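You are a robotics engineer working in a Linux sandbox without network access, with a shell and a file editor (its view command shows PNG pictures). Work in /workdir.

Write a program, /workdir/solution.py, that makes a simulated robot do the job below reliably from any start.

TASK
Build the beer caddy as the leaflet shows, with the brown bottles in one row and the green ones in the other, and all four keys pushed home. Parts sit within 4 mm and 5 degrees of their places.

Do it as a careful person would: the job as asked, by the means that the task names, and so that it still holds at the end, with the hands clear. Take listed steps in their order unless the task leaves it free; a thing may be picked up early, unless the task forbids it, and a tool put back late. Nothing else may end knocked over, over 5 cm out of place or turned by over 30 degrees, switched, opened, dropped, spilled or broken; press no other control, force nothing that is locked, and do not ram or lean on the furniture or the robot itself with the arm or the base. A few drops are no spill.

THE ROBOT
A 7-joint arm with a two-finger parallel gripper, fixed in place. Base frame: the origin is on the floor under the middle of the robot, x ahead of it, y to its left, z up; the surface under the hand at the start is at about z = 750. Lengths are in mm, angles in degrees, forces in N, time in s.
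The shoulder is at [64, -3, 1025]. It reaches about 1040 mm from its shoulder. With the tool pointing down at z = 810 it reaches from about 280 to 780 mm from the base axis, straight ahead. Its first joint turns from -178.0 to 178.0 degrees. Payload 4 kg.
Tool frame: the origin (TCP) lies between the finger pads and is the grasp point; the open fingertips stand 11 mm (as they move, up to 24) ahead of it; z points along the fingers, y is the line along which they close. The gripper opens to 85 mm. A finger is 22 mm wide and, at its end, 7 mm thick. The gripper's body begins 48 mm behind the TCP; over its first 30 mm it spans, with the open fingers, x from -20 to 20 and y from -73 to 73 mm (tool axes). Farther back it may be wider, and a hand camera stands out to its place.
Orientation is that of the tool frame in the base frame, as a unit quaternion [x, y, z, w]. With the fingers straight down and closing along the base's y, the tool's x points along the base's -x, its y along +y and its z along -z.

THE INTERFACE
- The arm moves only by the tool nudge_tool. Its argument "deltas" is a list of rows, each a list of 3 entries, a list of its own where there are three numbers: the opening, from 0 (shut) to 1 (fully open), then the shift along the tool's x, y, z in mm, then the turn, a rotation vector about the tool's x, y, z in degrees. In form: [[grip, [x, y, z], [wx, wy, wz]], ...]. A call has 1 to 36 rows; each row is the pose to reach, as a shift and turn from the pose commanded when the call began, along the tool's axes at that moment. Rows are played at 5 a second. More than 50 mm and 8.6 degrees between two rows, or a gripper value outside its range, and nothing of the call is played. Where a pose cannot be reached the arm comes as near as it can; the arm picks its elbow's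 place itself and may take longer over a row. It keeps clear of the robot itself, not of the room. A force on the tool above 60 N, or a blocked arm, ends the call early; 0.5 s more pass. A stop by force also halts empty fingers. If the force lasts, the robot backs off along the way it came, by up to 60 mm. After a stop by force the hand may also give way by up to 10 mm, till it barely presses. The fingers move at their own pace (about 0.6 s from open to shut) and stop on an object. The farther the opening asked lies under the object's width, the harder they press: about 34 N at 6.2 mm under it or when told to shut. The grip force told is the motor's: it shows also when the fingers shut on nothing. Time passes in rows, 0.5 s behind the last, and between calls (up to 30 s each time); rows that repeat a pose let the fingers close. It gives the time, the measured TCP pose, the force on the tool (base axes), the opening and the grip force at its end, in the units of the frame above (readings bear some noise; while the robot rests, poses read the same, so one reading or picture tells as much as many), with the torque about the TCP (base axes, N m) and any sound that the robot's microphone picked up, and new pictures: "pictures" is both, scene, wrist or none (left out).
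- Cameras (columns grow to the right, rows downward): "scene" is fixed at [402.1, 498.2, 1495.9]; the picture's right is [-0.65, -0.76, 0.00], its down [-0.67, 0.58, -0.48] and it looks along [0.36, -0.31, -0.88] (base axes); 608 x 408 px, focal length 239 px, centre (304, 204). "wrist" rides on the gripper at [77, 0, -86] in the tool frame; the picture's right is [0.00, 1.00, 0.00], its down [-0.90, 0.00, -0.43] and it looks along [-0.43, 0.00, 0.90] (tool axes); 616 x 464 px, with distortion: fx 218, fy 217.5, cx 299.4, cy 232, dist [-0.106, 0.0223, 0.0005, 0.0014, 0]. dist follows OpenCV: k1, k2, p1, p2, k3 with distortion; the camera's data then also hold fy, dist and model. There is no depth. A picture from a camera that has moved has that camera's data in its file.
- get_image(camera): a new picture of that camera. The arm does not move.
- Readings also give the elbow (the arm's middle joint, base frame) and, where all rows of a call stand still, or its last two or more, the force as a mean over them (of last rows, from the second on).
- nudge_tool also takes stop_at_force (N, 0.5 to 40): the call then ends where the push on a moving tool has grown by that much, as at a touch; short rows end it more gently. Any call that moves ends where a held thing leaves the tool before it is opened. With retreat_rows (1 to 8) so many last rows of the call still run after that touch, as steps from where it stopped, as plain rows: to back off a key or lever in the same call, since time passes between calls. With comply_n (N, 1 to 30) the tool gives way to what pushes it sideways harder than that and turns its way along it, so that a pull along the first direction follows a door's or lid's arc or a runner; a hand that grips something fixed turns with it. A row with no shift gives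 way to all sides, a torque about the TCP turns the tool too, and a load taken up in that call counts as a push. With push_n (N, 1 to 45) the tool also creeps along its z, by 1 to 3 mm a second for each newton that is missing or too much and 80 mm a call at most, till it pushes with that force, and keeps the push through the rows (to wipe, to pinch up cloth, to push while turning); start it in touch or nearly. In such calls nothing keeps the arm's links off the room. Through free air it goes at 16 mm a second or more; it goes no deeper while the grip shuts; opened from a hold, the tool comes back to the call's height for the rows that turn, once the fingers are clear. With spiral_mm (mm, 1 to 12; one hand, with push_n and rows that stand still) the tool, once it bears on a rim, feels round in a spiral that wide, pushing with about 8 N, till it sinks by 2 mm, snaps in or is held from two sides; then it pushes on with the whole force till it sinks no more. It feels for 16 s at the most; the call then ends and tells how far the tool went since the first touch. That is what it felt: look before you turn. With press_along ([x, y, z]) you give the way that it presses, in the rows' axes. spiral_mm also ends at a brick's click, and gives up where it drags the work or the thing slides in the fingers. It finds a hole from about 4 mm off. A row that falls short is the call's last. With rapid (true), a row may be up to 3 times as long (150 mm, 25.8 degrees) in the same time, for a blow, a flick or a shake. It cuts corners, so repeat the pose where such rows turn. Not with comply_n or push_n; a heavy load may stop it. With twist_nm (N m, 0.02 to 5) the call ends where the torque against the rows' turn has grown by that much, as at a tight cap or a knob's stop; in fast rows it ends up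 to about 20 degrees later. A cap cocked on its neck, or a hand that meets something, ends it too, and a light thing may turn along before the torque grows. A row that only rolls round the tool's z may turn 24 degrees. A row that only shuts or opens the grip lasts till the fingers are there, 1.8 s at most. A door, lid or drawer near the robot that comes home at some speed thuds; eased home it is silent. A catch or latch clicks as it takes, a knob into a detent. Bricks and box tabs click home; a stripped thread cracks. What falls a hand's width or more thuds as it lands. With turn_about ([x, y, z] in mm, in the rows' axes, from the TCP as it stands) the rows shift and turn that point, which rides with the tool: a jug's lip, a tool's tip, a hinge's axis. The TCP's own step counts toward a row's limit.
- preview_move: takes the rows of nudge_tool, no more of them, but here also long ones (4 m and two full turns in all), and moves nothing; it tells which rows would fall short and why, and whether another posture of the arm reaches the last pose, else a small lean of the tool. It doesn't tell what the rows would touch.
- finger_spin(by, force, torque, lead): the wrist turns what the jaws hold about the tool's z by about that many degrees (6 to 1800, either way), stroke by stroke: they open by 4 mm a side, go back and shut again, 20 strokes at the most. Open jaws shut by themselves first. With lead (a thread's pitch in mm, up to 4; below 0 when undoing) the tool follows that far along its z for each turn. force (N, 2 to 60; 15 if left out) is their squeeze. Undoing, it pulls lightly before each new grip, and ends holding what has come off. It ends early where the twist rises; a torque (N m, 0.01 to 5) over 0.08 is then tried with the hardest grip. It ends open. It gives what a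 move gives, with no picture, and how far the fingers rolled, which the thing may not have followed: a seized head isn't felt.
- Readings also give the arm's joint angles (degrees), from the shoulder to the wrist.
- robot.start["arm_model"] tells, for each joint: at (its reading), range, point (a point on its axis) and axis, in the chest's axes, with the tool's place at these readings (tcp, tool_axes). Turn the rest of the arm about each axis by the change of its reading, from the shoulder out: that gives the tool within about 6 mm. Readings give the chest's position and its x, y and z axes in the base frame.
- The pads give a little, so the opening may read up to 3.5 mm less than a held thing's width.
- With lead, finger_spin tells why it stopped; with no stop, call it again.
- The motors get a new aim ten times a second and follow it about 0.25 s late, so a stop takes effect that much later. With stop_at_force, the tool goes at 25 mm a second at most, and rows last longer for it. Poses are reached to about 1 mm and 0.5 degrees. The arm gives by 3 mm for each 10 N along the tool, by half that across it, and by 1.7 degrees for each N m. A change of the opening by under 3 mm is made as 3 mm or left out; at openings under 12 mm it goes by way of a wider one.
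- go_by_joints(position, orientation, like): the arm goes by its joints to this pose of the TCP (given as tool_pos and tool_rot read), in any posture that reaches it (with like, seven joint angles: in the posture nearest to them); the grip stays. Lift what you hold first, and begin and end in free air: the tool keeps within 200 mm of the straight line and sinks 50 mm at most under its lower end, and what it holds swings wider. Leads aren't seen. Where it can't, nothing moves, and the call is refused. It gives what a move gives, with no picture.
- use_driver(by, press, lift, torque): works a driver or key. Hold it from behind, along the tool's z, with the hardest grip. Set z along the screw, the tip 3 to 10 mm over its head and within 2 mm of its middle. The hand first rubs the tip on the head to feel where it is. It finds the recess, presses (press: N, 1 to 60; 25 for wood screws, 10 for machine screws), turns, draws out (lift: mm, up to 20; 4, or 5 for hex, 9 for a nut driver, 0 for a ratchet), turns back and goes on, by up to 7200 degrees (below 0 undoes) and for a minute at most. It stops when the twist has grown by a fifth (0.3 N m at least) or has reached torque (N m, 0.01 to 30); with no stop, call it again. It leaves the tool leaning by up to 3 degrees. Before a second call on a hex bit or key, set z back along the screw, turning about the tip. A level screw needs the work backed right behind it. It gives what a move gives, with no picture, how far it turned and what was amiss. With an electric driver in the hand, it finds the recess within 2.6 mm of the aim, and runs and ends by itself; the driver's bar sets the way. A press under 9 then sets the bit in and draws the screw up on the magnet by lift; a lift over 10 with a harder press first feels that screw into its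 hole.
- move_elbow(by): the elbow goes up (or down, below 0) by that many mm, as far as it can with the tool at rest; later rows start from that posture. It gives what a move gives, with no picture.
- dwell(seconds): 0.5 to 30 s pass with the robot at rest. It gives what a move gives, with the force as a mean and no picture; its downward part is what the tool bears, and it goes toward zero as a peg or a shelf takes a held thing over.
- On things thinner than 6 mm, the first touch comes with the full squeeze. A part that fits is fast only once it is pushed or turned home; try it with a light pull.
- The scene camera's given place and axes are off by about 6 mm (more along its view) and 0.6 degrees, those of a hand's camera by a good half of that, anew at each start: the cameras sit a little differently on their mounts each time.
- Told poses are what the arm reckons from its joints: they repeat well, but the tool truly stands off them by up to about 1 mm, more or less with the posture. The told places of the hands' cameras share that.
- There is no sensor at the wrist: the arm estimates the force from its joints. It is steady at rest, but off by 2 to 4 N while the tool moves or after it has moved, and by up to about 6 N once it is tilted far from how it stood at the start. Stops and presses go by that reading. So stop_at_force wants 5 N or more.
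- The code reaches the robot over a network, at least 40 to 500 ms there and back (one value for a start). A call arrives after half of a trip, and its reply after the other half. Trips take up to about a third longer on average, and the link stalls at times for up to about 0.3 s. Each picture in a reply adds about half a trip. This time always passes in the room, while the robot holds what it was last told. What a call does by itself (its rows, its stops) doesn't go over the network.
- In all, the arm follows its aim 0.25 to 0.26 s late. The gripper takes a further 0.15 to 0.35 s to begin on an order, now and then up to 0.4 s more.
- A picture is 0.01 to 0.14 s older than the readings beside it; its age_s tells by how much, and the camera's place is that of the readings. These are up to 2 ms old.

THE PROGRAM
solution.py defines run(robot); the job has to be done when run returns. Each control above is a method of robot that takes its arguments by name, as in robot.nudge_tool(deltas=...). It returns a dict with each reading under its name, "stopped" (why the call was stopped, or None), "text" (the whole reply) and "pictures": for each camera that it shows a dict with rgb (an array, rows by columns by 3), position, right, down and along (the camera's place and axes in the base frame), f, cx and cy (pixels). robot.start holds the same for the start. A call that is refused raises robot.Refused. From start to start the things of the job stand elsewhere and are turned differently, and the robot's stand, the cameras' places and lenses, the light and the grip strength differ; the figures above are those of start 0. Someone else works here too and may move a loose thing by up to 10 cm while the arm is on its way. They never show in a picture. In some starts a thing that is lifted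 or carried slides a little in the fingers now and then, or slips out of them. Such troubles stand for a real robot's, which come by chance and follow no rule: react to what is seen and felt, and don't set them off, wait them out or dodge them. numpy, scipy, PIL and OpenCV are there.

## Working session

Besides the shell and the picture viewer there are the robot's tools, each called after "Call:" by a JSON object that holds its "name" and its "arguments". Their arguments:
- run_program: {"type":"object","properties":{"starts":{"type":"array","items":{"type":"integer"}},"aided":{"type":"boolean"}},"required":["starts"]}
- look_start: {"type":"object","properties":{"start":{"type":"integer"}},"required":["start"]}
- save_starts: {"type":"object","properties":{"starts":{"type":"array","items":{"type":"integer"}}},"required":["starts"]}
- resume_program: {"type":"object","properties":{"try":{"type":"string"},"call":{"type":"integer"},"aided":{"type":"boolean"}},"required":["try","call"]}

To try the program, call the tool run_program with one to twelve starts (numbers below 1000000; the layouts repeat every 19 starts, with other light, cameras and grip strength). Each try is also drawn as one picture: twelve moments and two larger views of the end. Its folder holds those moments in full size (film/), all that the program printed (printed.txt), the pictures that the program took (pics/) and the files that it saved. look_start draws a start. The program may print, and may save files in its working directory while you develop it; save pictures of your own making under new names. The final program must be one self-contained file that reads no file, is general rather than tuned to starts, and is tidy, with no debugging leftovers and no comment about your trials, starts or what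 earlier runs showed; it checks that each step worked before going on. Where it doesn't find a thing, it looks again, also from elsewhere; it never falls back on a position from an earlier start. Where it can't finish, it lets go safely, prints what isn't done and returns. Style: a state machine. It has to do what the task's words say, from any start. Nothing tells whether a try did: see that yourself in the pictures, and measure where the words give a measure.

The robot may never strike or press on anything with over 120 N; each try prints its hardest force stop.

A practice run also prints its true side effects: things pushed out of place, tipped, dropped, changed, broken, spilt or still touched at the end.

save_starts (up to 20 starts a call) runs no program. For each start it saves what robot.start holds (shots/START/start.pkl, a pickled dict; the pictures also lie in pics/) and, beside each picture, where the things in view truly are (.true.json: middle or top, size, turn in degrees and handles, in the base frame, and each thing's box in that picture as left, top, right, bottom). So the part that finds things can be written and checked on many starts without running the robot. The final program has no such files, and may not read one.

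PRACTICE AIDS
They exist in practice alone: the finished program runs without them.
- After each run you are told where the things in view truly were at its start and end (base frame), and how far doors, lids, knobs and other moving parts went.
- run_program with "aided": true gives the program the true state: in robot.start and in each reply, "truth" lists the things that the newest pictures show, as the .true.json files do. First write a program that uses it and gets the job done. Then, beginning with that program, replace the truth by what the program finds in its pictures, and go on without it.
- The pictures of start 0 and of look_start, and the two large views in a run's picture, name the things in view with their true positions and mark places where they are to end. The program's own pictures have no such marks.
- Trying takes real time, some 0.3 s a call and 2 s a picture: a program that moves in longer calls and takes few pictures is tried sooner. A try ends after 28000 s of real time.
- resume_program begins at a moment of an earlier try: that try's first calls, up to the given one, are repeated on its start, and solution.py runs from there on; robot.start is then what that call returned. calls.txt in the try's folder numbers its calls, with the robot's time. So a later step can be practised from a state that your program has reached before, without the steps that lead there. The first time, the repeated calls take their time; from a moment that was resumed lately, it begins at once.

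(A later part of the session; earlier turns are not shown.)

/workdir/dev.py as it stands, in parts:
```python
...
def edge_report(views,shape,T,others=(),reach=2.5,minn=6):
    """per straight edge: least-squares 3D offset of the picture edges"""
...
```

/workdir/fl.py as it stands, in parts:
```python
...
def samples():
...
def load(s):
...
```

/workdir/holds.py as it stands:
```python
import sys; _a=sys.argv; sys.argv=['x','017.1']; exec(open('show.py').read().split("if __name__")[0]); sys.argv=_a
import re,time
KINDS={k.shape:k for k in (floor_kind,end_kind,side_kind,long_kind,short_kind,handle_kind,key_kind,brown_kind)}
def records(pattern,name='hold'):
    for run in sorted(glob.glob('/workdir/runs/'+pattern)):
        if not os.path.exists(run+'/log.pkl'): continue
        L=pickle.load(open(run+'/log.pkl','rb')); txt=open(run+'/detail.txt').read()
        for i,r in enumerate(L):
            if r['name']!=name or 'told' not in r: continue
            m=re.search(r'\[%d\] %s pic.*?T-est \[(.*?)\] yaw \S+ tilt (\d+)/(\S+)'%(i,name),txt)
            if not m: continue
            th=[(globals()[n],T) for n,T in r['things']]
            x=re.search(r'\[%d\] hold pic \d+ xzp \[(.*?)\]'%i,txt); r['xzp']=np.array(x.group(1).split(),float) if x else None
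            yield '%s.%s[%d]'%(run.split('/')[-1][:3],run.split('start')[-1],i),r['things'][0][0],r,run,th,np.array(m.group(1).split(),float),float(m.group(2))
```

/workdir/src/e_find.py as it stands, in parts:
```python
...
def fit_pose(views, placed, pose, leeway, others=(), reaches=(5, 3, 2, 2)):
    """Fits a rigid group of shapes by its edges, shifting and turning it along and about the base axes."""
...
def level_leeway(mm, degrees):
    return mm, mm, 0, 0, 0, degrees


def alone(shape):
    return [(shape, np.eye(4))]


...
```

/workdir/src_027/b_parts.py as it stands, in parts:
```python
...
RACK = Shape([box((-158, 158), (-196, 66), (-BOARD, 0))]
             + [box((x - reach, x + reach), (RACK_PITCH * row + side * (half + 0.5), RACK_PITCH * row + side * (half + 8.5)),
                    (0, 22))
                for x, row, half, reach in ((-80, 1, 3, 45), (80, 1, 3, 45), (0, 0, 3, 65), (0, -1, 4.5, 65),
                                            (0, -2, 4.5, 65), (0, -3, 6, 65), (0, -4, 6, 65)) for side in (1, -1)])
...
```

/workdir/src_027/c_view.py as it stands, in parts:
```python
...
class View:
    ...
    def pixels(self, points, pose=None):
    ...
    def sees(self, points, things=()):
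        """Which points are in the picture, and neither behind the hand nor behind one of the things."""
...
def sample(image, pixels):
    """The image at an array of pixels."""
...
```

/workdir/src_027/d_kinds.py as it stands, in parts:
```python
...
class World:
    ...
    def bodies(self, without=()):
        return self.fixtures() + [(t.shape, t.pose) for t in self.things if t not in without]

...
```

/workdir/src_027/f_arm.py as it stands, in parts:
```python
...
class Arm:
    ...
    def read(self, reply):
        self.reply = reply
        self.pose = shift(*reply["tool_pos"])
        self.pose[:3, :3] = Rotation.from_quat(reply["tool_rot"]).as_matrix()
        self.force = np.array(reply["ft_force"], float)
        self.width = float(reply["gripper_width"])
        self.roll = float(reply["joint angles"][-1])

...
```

View /workdir/v/a.png

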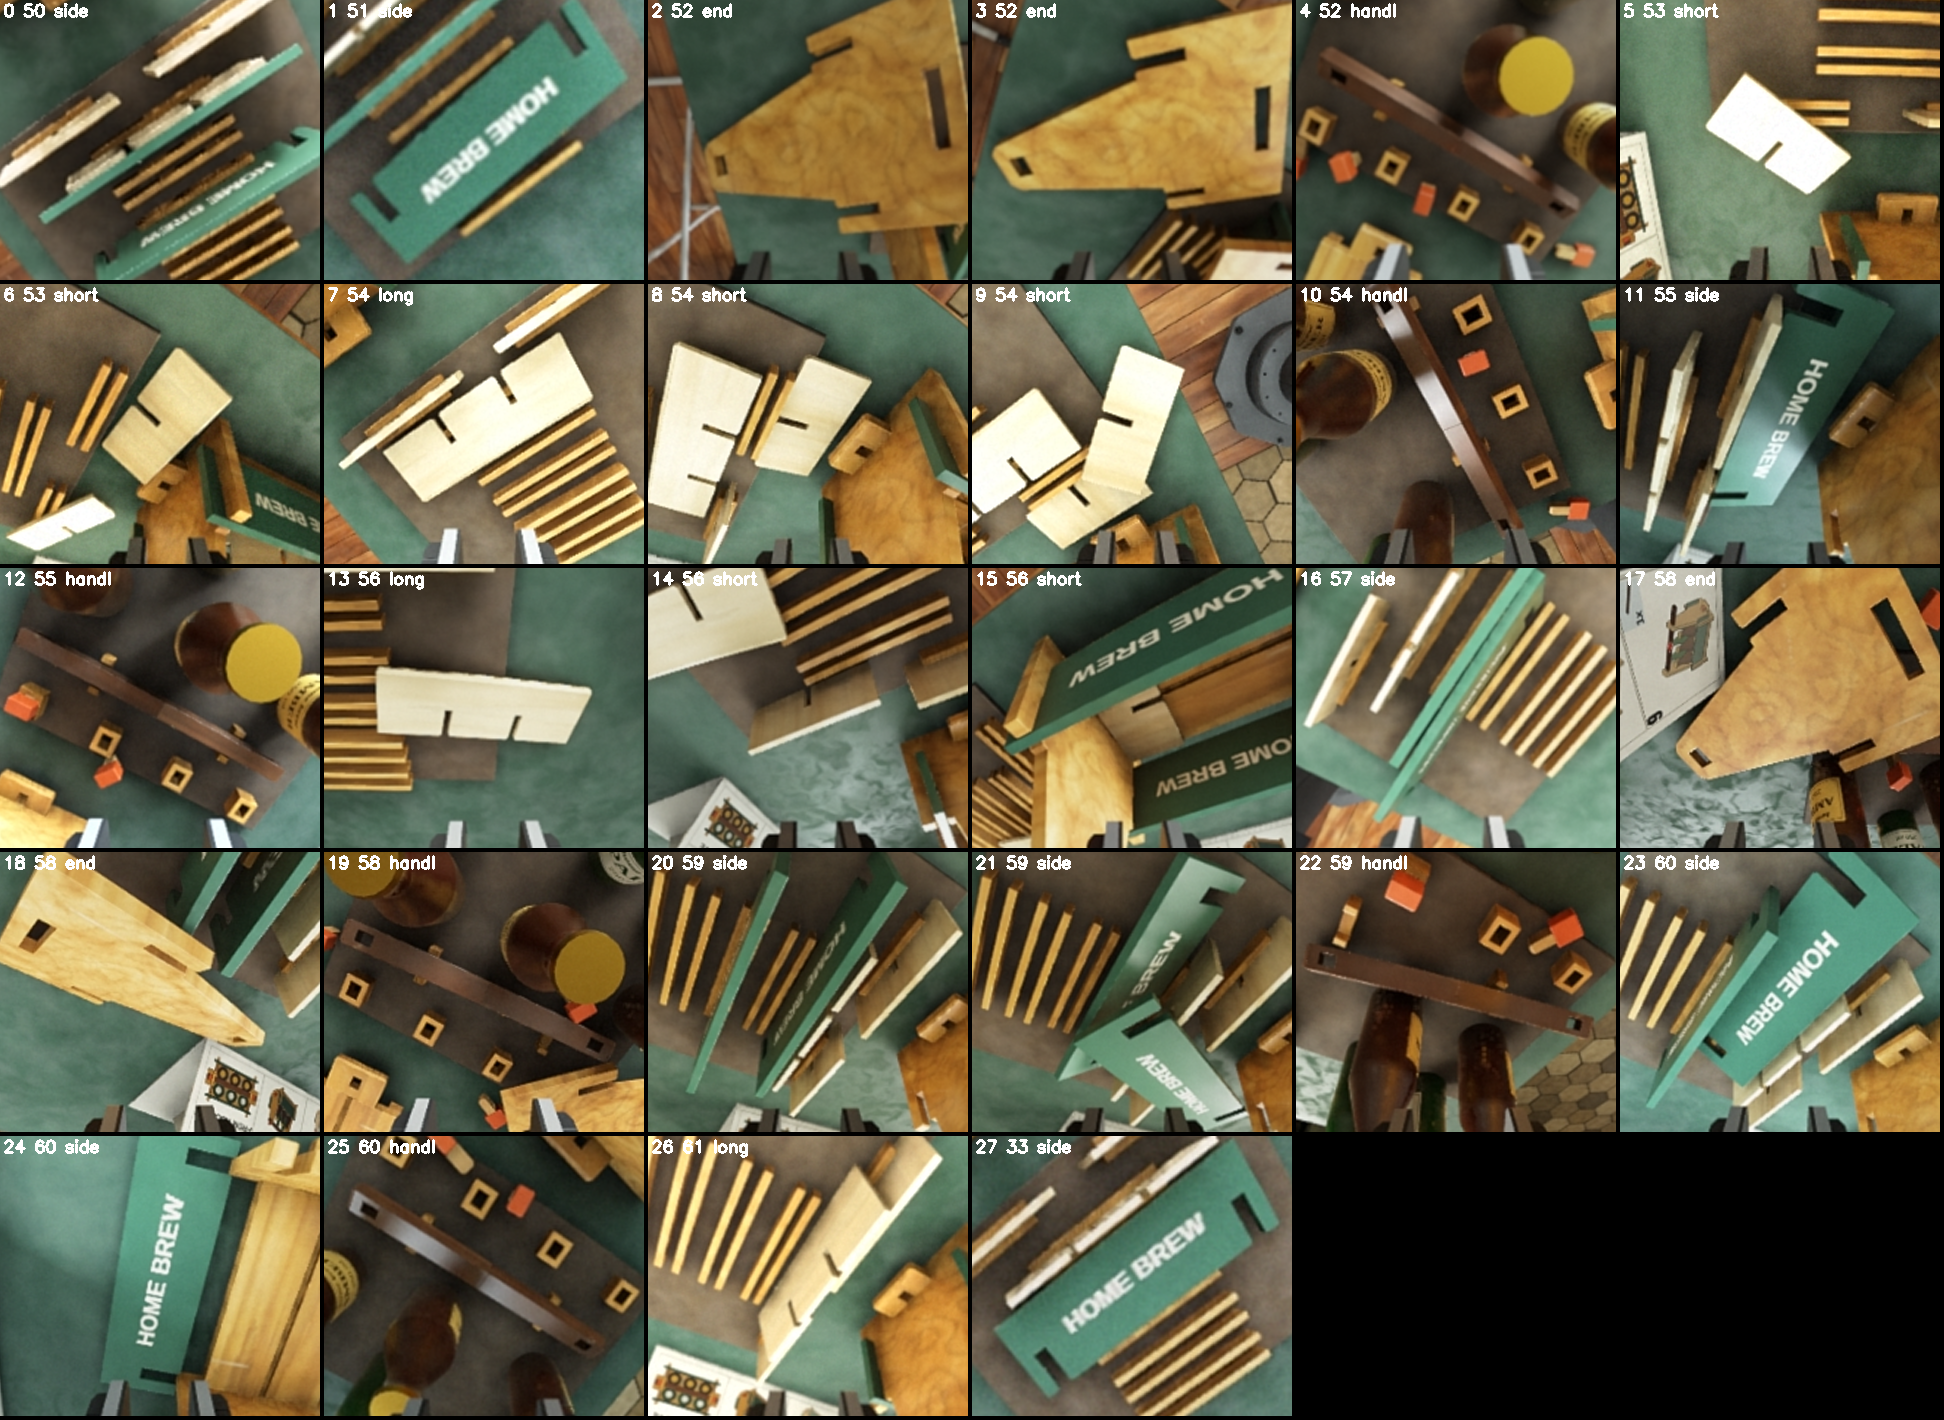

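```bash
cd /workdir && export OMP_NUM_THREADS=1 OPENBLAS_NUM_THREADS=1 && cat > t54.py <<'E'
exec(open('fl.py').read()); S=samples()
for k in (7,13,5):
    vs,w,th,c=load(S[k]); f=fit_pose(vs,alone(RACK),w.rack,level_leeway(2,1),w.bodies()[1:]); print(k,f.values,f.share)
    edge_report(vs[8:]+vs[:8],RACK,f.pose,w.bodies()[1:],reach=2.5,minn=40)
    break
# colours near the true centre
for k,s in enumerate(S):
    vs,w,th,c=load(s); out=[]
    for v in vs:
        if not v.sees(c[None],w.bodies()[2:])[0]: continue
        px=v.pixels(c+np.random.default_rng(0).normal(0,3,(30,3))); lv=sample(v.rgb,px); lv=np.log(lv*v.camera.gains+6); m=np.median(np.c_[lv[:,0]-lv[:,1],lv[:,2]-lv[:,1],lv[:,0]-np.log(120)],0); out.append('%.2f/%.2f/%.1f'%tuple(m))
    if th.kind is not side_kind: print(k,th.kind.name[:5],' '.join(out))
E
python3 t54.py
```

```text
7 [-0.4  -0.09  0.06] 0.5072196374137654
dir 0.0 0.0 1.0 at 35.0 55.5 0.0 n 48 off  0.67 -0.52     - med 0.31
dir 0.0 0.0 1.0 at 65.0 -182.5 0.0 n 45 off  0.04 -0.78     - med 0.25
dir 0.0 0.0 1.0 at 65.0 -161.5 0.0 n 48 off -0.11 -1.37     - med 0.21
dir 0.0 0.0 1.0 at 65.0 -117.5 0.0 n 40 off -0.17 -1.24     - med 0.08
dir 0.0 1.0 0.0 at -158.0 0.0 -8.0 n 87 off  0.04     -     - med 0.04
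dir 0.0 1.0 0.0 at -158.0 0.0 0.0 n 511 off -1.18     - -0.69 med 0.24
dir 0.0 1.0 0.0 at -65.0 0.0 0.0 n 56 off  0.66     -     - med 0.71
dir 0.0 1.0 0.0 at -65.0 0.0 22.0 n 99 off  0.14     - -0.52 med 0.33
dir 0.0 1.0 0.0 at 65.0 0.0 22.0 n 109 off  0.09     - -0.56 med 0.37
dir 0.0 1.0 0.0 at 158.0 0.0 0.0 n 598 off  1.93     - -0.37 med 0.13
dir 1.0 0.0 0.0 at 0.0 -196.0 0.0 n 354 off     -  0.89 -0.00 med 0.32
dir 1.0 0.0 0.0 at 0.0 -190.5 22.0 n 279 off     -  1.29  0.38 med 0.21
dir 1.0 0.0 0.0 at 0.0 -182.5 0.0 n 126 off     - -1.12 -5.93 med 0.12
dir 1.0 0.0 0.0 at 0.0 -182.5 22.0 n 285 off     -  0.03 -0.05 med 0.16
dir 1.0 0.0 0.0 at 0.0 -169.5 22.0 n 293 off     -  0.46  0.17 med 0.21
dir 1.0 0.0 0.0 at 0.0 -161.5 0.0 n 207 off     - -1.70 -4.03 med 0.65
dir 1.0 0.0 0.0 at 0.0 -161.5 22.0 n 293 off     - -0.63 -0.08 med 0.13
dir 1.0 0.0 0.0 at 0.0 -146.5 0.0 n 43 off     -  1.62     - med 0.09
dir 1.0 0.0 0.0 at 0.0 -146.5 22.0 n 292 off     -  1.15 -0.04 med 0.22
dir 1.0 0.0 0.0 at 0.0 -138.5 0.0 n 129 off     -     -     - med 0.47
dir 1.0 0.0 0.0 at 0.0 -138.5 22.0 n 294 off     - -0.01 -0.16 med 0.13
dir 1.0 0.0 0.0 at 0.0 -125.5 22.0 n 293 off     -  0.47  0.08 med 0.17
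dir 1.0 0.0 0.0 at 0.0 -117.5 0.0 n 172 off     - -0.57     - med 0.12
dir 1.0 0.0 0.0 at 0.0 -117.5 22.0 n 294 off     - -0.77 -0.73 med 0.14
dir 1.0 0.0 0.0 at 0.0 -101.0 22.0 n 269 off     -  1.30 -5.76 med 0.22
dir 1.0 0.0 0.0 at 0.0 -93.0 0.0 n 129 off     -     -     - med 0.18
dir 1.0 0.0 0.0 at 0.0 -93.0 22.0 n 301 off     - -1.39 -1.61 med 1.54
dir 1.0 0.0 0.0 at 0.0 -83.0 22.0 n 300 off     -  3.34  1.59 med 0.26
dir 1.0 0.0 0.0 at 0.0 -75.0 0.0 n 141 off     - -1.77     - med 0.26
dir 1.0 0.0 0.0 at 0.0 -75.0 22.0 n 257 off     - -0.90 -6.56 med 0.13
dir 1.0 0.0 0.0 at 0.0 -57.0 0.0 n 43 off     -     -     - med 0.14
dir 1.0 0.0 0.0 at 0.0 -57.0 22.0 n 260 off     -  1.30 -6.34 med 0.10
dir 1.0 0.0 0.0 at 0.0 -49.0 0.0 n 159 off     - -4.16     - med 0.13
dir 1.0 0.0 0.0 at 0.0 -49.0 22.0 n 264 off     - -0.22 -6.49 med 0.14
dir 1.0 0.0 0.0 at 0.0 -39.0 0.0 n 42 off     -     -     - med 0.08
dir 1.0 0.0 0.0 at 0.0 -39.0 22.0 n 228 off     -  0.93 -1.74 med 0.45
dir 1.0 0.0 0.0 at 0.0 -31.0 22.0 n 41 off     - -3.95  1.47 med 0.35
dir 1.0 0.0 0.0 at 0.0 11.5 0.0 n 56 off     - -1.58     - med 0.60
dir 1.0 0.0 0.0 at 0.0 11.5 22.0 n 43 off     -  0.90     - med 0.68
dir 1.0 0.0 0.0 at 0.0 32.5 0.0 n 61 off     - -1.39     - med 1.55
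dir 1.0 0.0 0.0 at 0.0 32.5 22.0 n 216 off     -  1.46 -5.91 med 0.23
dir 1.0 0.0 0.0 at 0.0 40.5 22.0 n 112 off     - -0.46  4.58 med 0.50
dir 1.0 0.0 0.0 at 0.0 47.5 22.0 n 299 off     - -0.41 -6.14 med 0.32
dir 1.0 0.0 0.0 at 0.0 55.5 0.0 n 235 off     - -0.55  1.77 med 0.11
dir 1.0 0.0 0.0 at 0.0 55.5 22.0 n 354 off     - -0.49 -0.25 med 0.29
dir 1.0 0.0 0.0 at 0.0 66.0 -8.0 n 288 off     - -1.11  0.06 med 0.26
dir 1.0 0.0 0.0 at 0.0 66.0 0.0 n 618 off     - -1.28 -2.10 med 0.30
2 end 0.27/-0.79/0.3 0.27/-0.79/0.3 0.28/-0.84/0.3 0.27/-0.80/0.4
3 end 0.20/-0.70/0.5 0.15/-0.64/0.5 0.21/-0.74/0.5 0.22/-0.71/0.5 0.22/-0.74/0.5
4 handl 
5 short -0.04/0.05/0.7 -0.03/-0.03/0.7 -0.02/-0.05/0.7 -0.00/-0.05/0.6 -0.04/0.03/0.7 -0.03/0.04/0.7 -0.03/-0.04/0.7 -0.03/-0.01/0.7
6 short 0.07/-0.30/0.5 0.06/-0.29/0.6 0.06/-0.30/0.6 0.07/-0.31/0.5 0.07/-0.31/0.6
7 long  0.00/-0.10/0.8
8 short 0.06/-0.28/0.6 0.04/-0.24/0.7 0.05/-0.26/0.7 0.05/-0.26/0.7
9 short 0.03/-0.17/0.7 0.03/-0.17/0.7 0.03/-0.20/0.7 0.04/-0.18/0.6 0.04/-0.21/0.6
10 handl 
12 handl 
13 long  0.01/-0.15/0.7 0.01/-0.16/0.7 0.01/-0.16/0.7 0.01/-0.16/0.7 0.00/-0.15/0.7 0.01/-0.16/0.7 0.00/-0.14/0.7 0.01/-0.15/0.7
14 short 0.06/-0.24/0.5 0.08/-0.26/0.4 0.18/-0.44/0.1 0.01/-0.16/0.7
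15 short 0.20/-0.50/0.0 0.19/-0.46/0.1 0.17/-0.46/0.4 0.19/-0.48/0.1 0.21/-0.48/0.0 0.16/-0.42/0.2 0.18/-0.46/-0.1 0.18/-0.45/0.1
17 end 0.25/-0.67/0.5 0.22/-0.64/0.6 0.20/-0.60/0.7 0.23/-0.66/0.5 0.23/-0.59/0.5 0.24/-0.66/0.6 0.21/-0.48/0.6 0.22/-0.65/0.6 0.23/-0.66/0.6
18 end 0.12/-0.43/0.6 0.12/-0.40/0.7 0.15/-0.48/0.7 0.14/-0.48/0.7 0.10/-0.39/0.7 0.10/-0.40/0.7 0.11/-0.42/0.7 0.13/-0.45/0.7
19 handl 0.38/-0.40/-0.5 0.39/-0.41/-0.5 0.40/-0.45/-0.6 0.37/-0.35/-0.6 0.31/-0.31/-0.3 0.28/-0.27/-0.4 0.31/-0.30/-0.4 0.41/-0.40/-0.6 0.42/-0.45/-0.6
22 handl 0.08/-0.09/0.3 0.07/-0.09/0.3 0.44/-0.56/0.0 0.12/-0.13/0.2 0.45/-0.45/-0.1
25 handl 
26 long  0.03/-0.11/0.7 0.18/-0.45/0.3 0.03/-0.13/0.7 0.08/-0.30/0.7 0.07/-0.27/0.7 0.16/-0.39/0.4
```

```bash
cd /workdir && wc -l src/*.py && cat src/a_geom.py src/b_parts.py
```

```text
   225 src/a_geom.py
    98 src/b_parts.py
   271 src/c_view.py
   171 src/d_kinds.py
   498 src/e_find.py
   155 src/f_arm.py
   457 src/g_plan.py
   522 src/h_job.py
  2397 total
import copy
import functools
import itertools

import cv2
import numpy as np
from scipy import ndimage
from scipy.sparse import csgraph
from scipy.spatial import ConvexHull
from scipy.spatial.transform import Rotation

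TABLE = 750.0
BOARD = 8.0
UP = np.array([0.0, 0.0, 1.0])


# ---------------------------------------------------------------- poses (4 x 4, mm, degrees)

def shift(x=0.0, y=0.0, z=0.0):
    T = np.eye(4)
    T[:3, 3] = x, y, z
    return T


def turn(x=0.0, y=0.0, z=0.0):
    T = np.eye(4)
    T[:3, :3] = cv2.Rodrigues(np.radians([x, y, z]))[0]
    return T


def inv(T):
    out = np.eye(4)
    out[:3, :3] = T[:3, :3].T
    out[:3, 3] = -T[:3, :3].T @ T[:3, 3]
    return out


def carry(T, points):
    return np.asarray(points, float) @ T[:3, :3].T + T[:3, 3]


def screw(v):
    return shift(*v[:3]) @ turn(*v[3:])


def unscrew(T):
    return np.r_[T[:3, 3], Rotation.from_matrix(T[:3, :3]).as_rotvec(degrees=True)]


def flat(x, y, z, yaw):
    return shift(x, y, z) @ turn(z=yaw)


def yaw_of(T):
    return np.degrees(np.arctan2(T[1, 0], T[0, 0]))


def levelled(T):
    """The pose, standing on the table."""
    return flat(T[0, 3], T[1, 3], TABLE, yaw_of(T))


def tilt_of(T):
    return np.degrees(np.arccos(np.clip(T[2, 2], -1, 1)))


def bearing(v):
    return np.degrees(np.arctan2(v[1], v[0]))


def wrap(angle, period=360.0):
    return (angle + period / 2) % period - period / 2


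def norm(v):
    return np.linalg.norm(v, axis=-1)


def ramp(x, zero, one):
    return np.clip((x - zero) / (one - zero), 0, 1)


def raised(T, dz):
    return shift(z=dz) @ T


def hand_pose(point, heading, pitch=0.0):
    """Fingers down, the camera behind them as seen along the heading; pitch swings them forward."""
    return shift(*point) @ turn(z=heading) @ turn(y=180.0 - pitch)


# ---------------------------------------------------------------- shapes

def box(xs, ys, zs):
    return np.array(list(itertools.product(xs, ys, zs)), float)


def plate(outline, thickness):
    """A convex outline in x and z, with its thickness along y."""
    return np.array([(x, y, z) for x, z in outline for y in (-thickness / 2, thickness / 2)], float)


def mirrored(solids, axis):
    flip = np.ones(3)
    flip[axis] = -1
    return list(solids) + [s * flip for s in solids]


def circle(radius, z, count=12):
    angles = np.linspace(0, 2 * np.pi, count, endpoint=False)
    return np.c_[radius * np.cos(angles), radius * np.sin(angles), np.full(count, float(z))]


def hull_of(corners):
    """Face planes and edges of a convex solid."""
    equations = ConvexHull(corners).equations
    planes = equations[np.unique(np.round(equations, 4) + 0.0, axis=0, return_index=True)[1]]
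    touching = np.abs(corners @ planes[:, :3].T + planes[:, 3]) < 1e-3
    edges = [(corners[i], corners[j]) for i, j in itertools.combinations(range(len(corners)), 2)
             if np.sum(touching[i] & touching[j]) >= 2 and norm(corners[i] - corners[j]) > 1e-3]
    return planes, edges


def skin(solid, spacing):
    """Points all over a convex solid's surface."""
    planes, edges = hull_of(solid)
    points = [np.linspace(a, b, int(norm(b - a) / spacing) + 2) for a, b in edges]
    for plane in planes:
        face = solid[np.abs(solid @ plane[:3] + plane[3]) < 1e-3]
        middle = face.mean(0)
        axes = np.linalg.svd(face - middle)[2][:2]
        steps = np.arange(-12, 13) * 2.0 * spacing
        grid = middle + box(steps, steps, [0])[:, :2] @ axes
        points.append(grid[(grid @ planes[:, :3].T + planes[:, 3]).max(1) < 1e-3])
    return np.unique(np.round(np.vstack(points), 1), axis=0)


class Shape:
    """A union of convex solids."""

    def __init__(self, solids, spacing=3.0):
        self.solids, self.spacing = solids, spacing
        self.hulls = [hull_of(s) for s in solids]
        most = max(len(p) for p, _ in self.hulls)
        self.planes = np.array([p[np.arange(most) % len(p)] for p, _ in self.hulls])
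        self.bounds = np.array([(s.min(0), s.max(0)) for s in solids])
        self.corners = np.vstack(solids)
        self.low, self.high = self.corners.min(0), self.corners.max(0)
        self.centre = (self.low + self.high) / 2
        self.radius = norm(self.high - self.low) / 2

    def surface(self):
        return np.vstack([skin(s, 3 * self.spacing) for s in self.solids])

    def creases(self):
        """Points along the edges that show, and the edges' directions there."""
        points, ways = [], []
        for a, b in (edge for _, edges in self.hulls for edge in edges):
            length = norm(b - a)
            if length < 3.5:
                continue
            count = int((length - 2.5) / self.spacing) + 1
            way = (b - a) / length
            on_edge = (a + b) / 2 + (np.arange(count) - (count - 1) / 2)[:, None] * self.spacing * way
            u = np.cross(way, [0.3, 0.5, 0.81])
            u /= norm(u)
            ring = circle(0.2, 0, 24) @ np.array([u, np.cross(way, u), way])
            inside = self.heights((on_edge[:, None] + ring).reshape(-1, 3)).max(2).min(1) < 1e-6
            filled = inside.reshape(count, -1).mean(1)
            real = (np.abs(filled - 0.5) > 0.09) & (filled < 0.95)
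            points.append(on_edge[real])
            ways.append(np.tile(way, (real.sum(), 1)))
        return np.vstack(points), np.vstack(ways)

    def edges(self, eye):
        return self.creases

    def heights(self, points):
        flat_planes = self.planes.reshape(-1, 4)
        return (points @ flat_planes[:, :3].T + flat_planes[:, 3]).reshape(len(points), *self.planes.shape[:2])

    def distance(self, points):
        """Distance from the shape, on the safe side; below 0 inside."""
        beyond = np.maximum(self.bounds[:, 0] - points[:, None], points[:, None] - self.bounds[:, 1])
        by_bounds, by_faces = norm(np.maximum(beyond, 0)), self.heights(points).max(2)
        return np.where(by_faces > 0, np.maximum(by_bounds, by_faces), by_faces).min(1)

    def hides(self, eye, points, grow=-0.05):
        """Whether the shape lies between the eye and each point."""
        at_eye = self.heights(eye[None]) - grow
        slope = self.heights(points) - grow - at_eye
        slope[np.abs(slope) < 1e-9] = 1e-9
        crossing = -at_eye / slope
        enter = np.where(slope < 0, crossing, 0.0).max(2)
        leave = np.where(slope > 0, crossing, 1.0).min(2)
        return (np.maximum(enter, 0.0) < np.minimum(leave, 1.0)).any(1)


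class Round(Shape):
    """A stack of cut cones (r0, z0, r1, z1) round the z axis, with some rims (r, z) that show as edges."""

    def __init__(self, cones, rims):
        super().__init__([np.vstack([circle(r0, z0), circle(r1, z1)]) for r0, z0, r1, z1 in cones], 4.0)
        self.cones, self.rims = np.array(cones, float), np.vstack([circle(r, z, 36) for r, z in rims])

    def edges(self, eye):
        points, ways = [self.rims], [np.cross(UP, self.rims) / norm(self.rims[:, :2])[:, None]]
        for r0, z0, r1, z1 in self.cones:
            slope = (r1 - r0) / (z1 - z0)
            facing = (r0 + slope * (eye[2] - z0)) / max(norm(eye[:2]), 1e-6)
            if abs(facing) < 0.98 and z1 - z0 > 8:
                heights = np.arange(z0 + 3, z1 - 2, self.spacing)[:, None]
                for angle in np.arctan2(eye[1], eye[0]) + np.arccos(facing) * np.array([1, -1]):
                    out = np.array([np.cos(angle), np.sin(angle), 0])
                    points.append((r0 + slope * (heights - z0)) * out + heights * UP)
                    ways.append(np.tile((UP + slope * out) / np.hypot(1, slope), (len(heights), 1)))
        return np.vstack(points), np.vstack(ways)

    def distance(self, points):
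        r, z = norm(points[:, :2])[:, None], points[:, 2:]
        r0, z0, r1, z1 = self.cones.T
        slope = (r1 - r0) / (z1 - z0)
        return np.maximum((r - r0 - slope * (z - z0)) / np.hypot(1, slope), np.maximum(z0 - z, z - z1)).min(1)


# ---------------------------------------------------------------- the parts
# Each part stands on its origin, with x along its length and z up.

def frame(xs, ys, zs, hole_xs, hole_ys):
    """A flat box with an upright hole."""
    return [box((xs[0], hole_xs[0]), ys, zs), box((hole_xs[1], xs[1]), ys, zs),
            box(hole_xs, (ys[0], hole_ys[0]), zs), box(hole_xs, (hole_ys[1], ys[1]), zs)]


def tapered(x0, x1, ys, zs, bevel):
    return np.vstack([box([x0], ys, zs), box([x1], (ys[0] + bevel, ys[1] - bevel), (zs[0] + bevel, zs[1] - bevel))])


FLOOR = Shape(
    mirrored([box((-96, 96), (3.5, 62), (14, 26)), box((-96, 96), (44, 60), (0, 14))], 1)
    + [box((-96, 96), (-3.5, 3.5), (14, 21))]
    + mirrored(frame((96, 133), (-30, 30), (14, 26), (108, 123), (-5.5, 5.5))
               + [tapered(133, 136, (-30, 30), (14, 26), 2)], 0))

END = Shape(
    [box((-30.5, 30.5), (-6, 6), (0, 13.5)), box((-30.5, 30.5), (-6, 6), (26.5, 75))]
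    + mirrored([box((30.5, 86), (-6, 6), (0, 75)),
                plate([(72.5, 75), (86, 75), (86, 115), (74.5, 115), (72.5, 113)], 12),
                plate([(0, 75), (62.5, 75), (62.5, 113), (60.5, 115), (0, 115)], 12),
                plate([(11.5, 115), (56, 115), (27, 260), (19, 268), (11.5, 268)], 12)], 0)
    + [box((-11.5, 11.5), (-6, 6), (115, 237.6)), box((-11.5, 11.5), (-6, 6), (254.6, 268))])
SIDE = Shape([box((-122, 122), (-4.5, 4.5), (40, 80)), box((-95.5, 95.5), (-4.5, 4.5), (0, 40))]
             + mirrored([box((108.5, 122), (-4.5, 4.5), (0, 40))], 0))
LONG = Shape([np.vstack([box((-95, 95), (-3, 3), (3, 35)), box((-93, 93), (-1.5, 1.5), [0])]),
              plate([(-28.5, 35), (28.5, 35), (28.5, 63), (26.5, 65), (-26.5, 65), (-28.5, 63)], 6)]
             + mirrored([plate([(35.5, 35), (95, 35), (95, 65), (37.5, 65), (35.5, 63)], 6)], 0))
SHORT = Shape([box((-62, 62), (-3, 3), (30, 60))]
              + mirrored([plate([(3.5, 30), (62, 30), (62, 2), (60, 0), (5.5, 0), (3.5, 2)], 6)], 0))
HANDLE = Shape([box((-108, 108), (-11, 11), (0, 16))]
               + mirrored([box((108, 123), (5.5, 11), (0, 16)), box((108, 123), (-11, -5.5), (0, 16)),
                           box((123, 133), (-11, 11), (0, 16)), tapered(133, 136, (-11, 11), (0, 16), 2)], 0))
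KEY = Shape([np.vstack([box((-6.7, 6.7), (-5, 5), [22]), box((-7, 7), (-5, 5), [2.5]), box((-5, 5), (-3, 3), [0])]),
             box((-7, 7), (-11, 11), (22, 44))], 2.0)
BOTTLE = Round([(27.6, 0, 27.6, 105), (27.6, 105, 13, 150), (13, 150, 13, 186), (14, 186, 14, 191)],
               [(27.6, 0), (14, 191)])
BOTTLE_CLOSE_UP = Round(BOTTLE.cones, [(27.6, 0), (27.6, 105), (14, 186), (14, 191)])

RACK_PITCH = 44.0
RACK = Shape([box((-158, 158), (-196, 66), (-BOARD, 0))]
             + [box((x - reach, x + reach), (RACK_PITCH * row + side * (half + 0.5), RACK_PITCH * row + side * (half + 8.5)),
                    (0, 22))
                for x, row, half, reach in ((-80, 1, 3, 45), (80, 1, 3, 45), (0, 0, 3, 65), (0, -1, 4.5, 65),
                                            (0, -2, 4.5, 65), (0, -3, 6, 65), (0, -4, 6, 65)) for side in (1, -1)])
SOCKETS = np.array([(x, -54.0, 0.0) for x in (-120, -40, 40, 120)])
SOCKET_TOP = 24.0
TRAY = Shape([box((-158, 158), (-80, 190), (-BOARD, 0))]
             + [box((x - 11.5, x + 11.5), (y - 14, y + 14), (0, SOCKET_TOP)) for x, y, _ in SOCKETS]
             + mirrored([box((65, 75), (-19, 19), (0, 12))] + mirrored([box((65, 75), (11.5, 19), (12, 26))], 1), 0))
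LEAFLET_SLOPE = 0.65
LEAFLET = Shape([box((-213, 213), (-3, 200), (0, 6)),
                 np.vstack([box((-213, 213), (-3, 170), [0]), box((-213, 213), (158, 170), [252])])])
PEDESTAL = Shape([box((-150, 150), (-110, 110), (0, 1100))])


# ---------------------------------------------------------------- the hand (tool frame)

def fingertip(opening):
    """How far the fingertips stand ahead of the TCP."""
    return -32.8 + np.sqrt(57.5 ** 2 - (opening / 2 - 5.5) ** 2)


def link(a, b, radius, half_width):
    """A bar between two points in y and z."""
    ends = np.vstack([circle(radius, 0, 6)[:, :2] + end for end in (a, b)])
    return np.array([(x, y, z) for x in (-half_width, half_width) for y, z in ends[ConvexHull(ends).vertices]])


PALM_EDGE = np.array([8.0, 0.0, -49.0])
WRIST = Shape([box((-20, 20), (-22, 22), (-78, -49)), np.vstack([box((-20, 20), (-38, 38), (-78, -64)), circle(38, -104, 8)]),
               np.vstack([circle(39, -104, 8), circle(39, -230, 8)]),
               np.vstack([circle(41, -230, 8), circle(60, -290, 8), circle(60, -365, 8)]),
               box((-53, -30), (-16, 16), (-118, -84)), box((35, 80), (-45, 45), (-170, -135)),
               box((35, 98), (-13, 13), (-135, -105)), box((65, 98), (-13, 13), (-105, -83))], 4.0)


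@functools.lru_cache(maxsize=None)
def fingers(opening):
    half, tip = opening / 2, fingertip(opening)
    swing = np.radians(33.2) - np.arcsin((half - 5.5) / 57.5)
    knuckle = 30.6 + 31.7 * np.cos(swing), -83.5 + 31.7 * np.sin(swing)
    inner, outer = (half + 7.5, tip - 44.5), (half + 25.5, tip - 51)
    return Shape(mirrored([box((-11, 11), (half, half + 7.5), (tip - 38, tip)),
                           np.vstack([box((-8, 8), (half + 7, half + 12), [tip - 6]),
                                      box((-8, 8), (half + 7, half + 14), [tip - 38])]),
                           link(inner, outer, 7, 13), link((13.2, -77.5), inner, 6, 18.5),
                           link(knuckle, outer, 7, 13.5), link((30.6, -83.5), knuckle, 7, 13.5)], 1), 2.0)


@functools.lru_cache(maxsize=None)
def hand_points(opening):
    return np.vstack([fingers(opening).surface, WRIST.surface])
```

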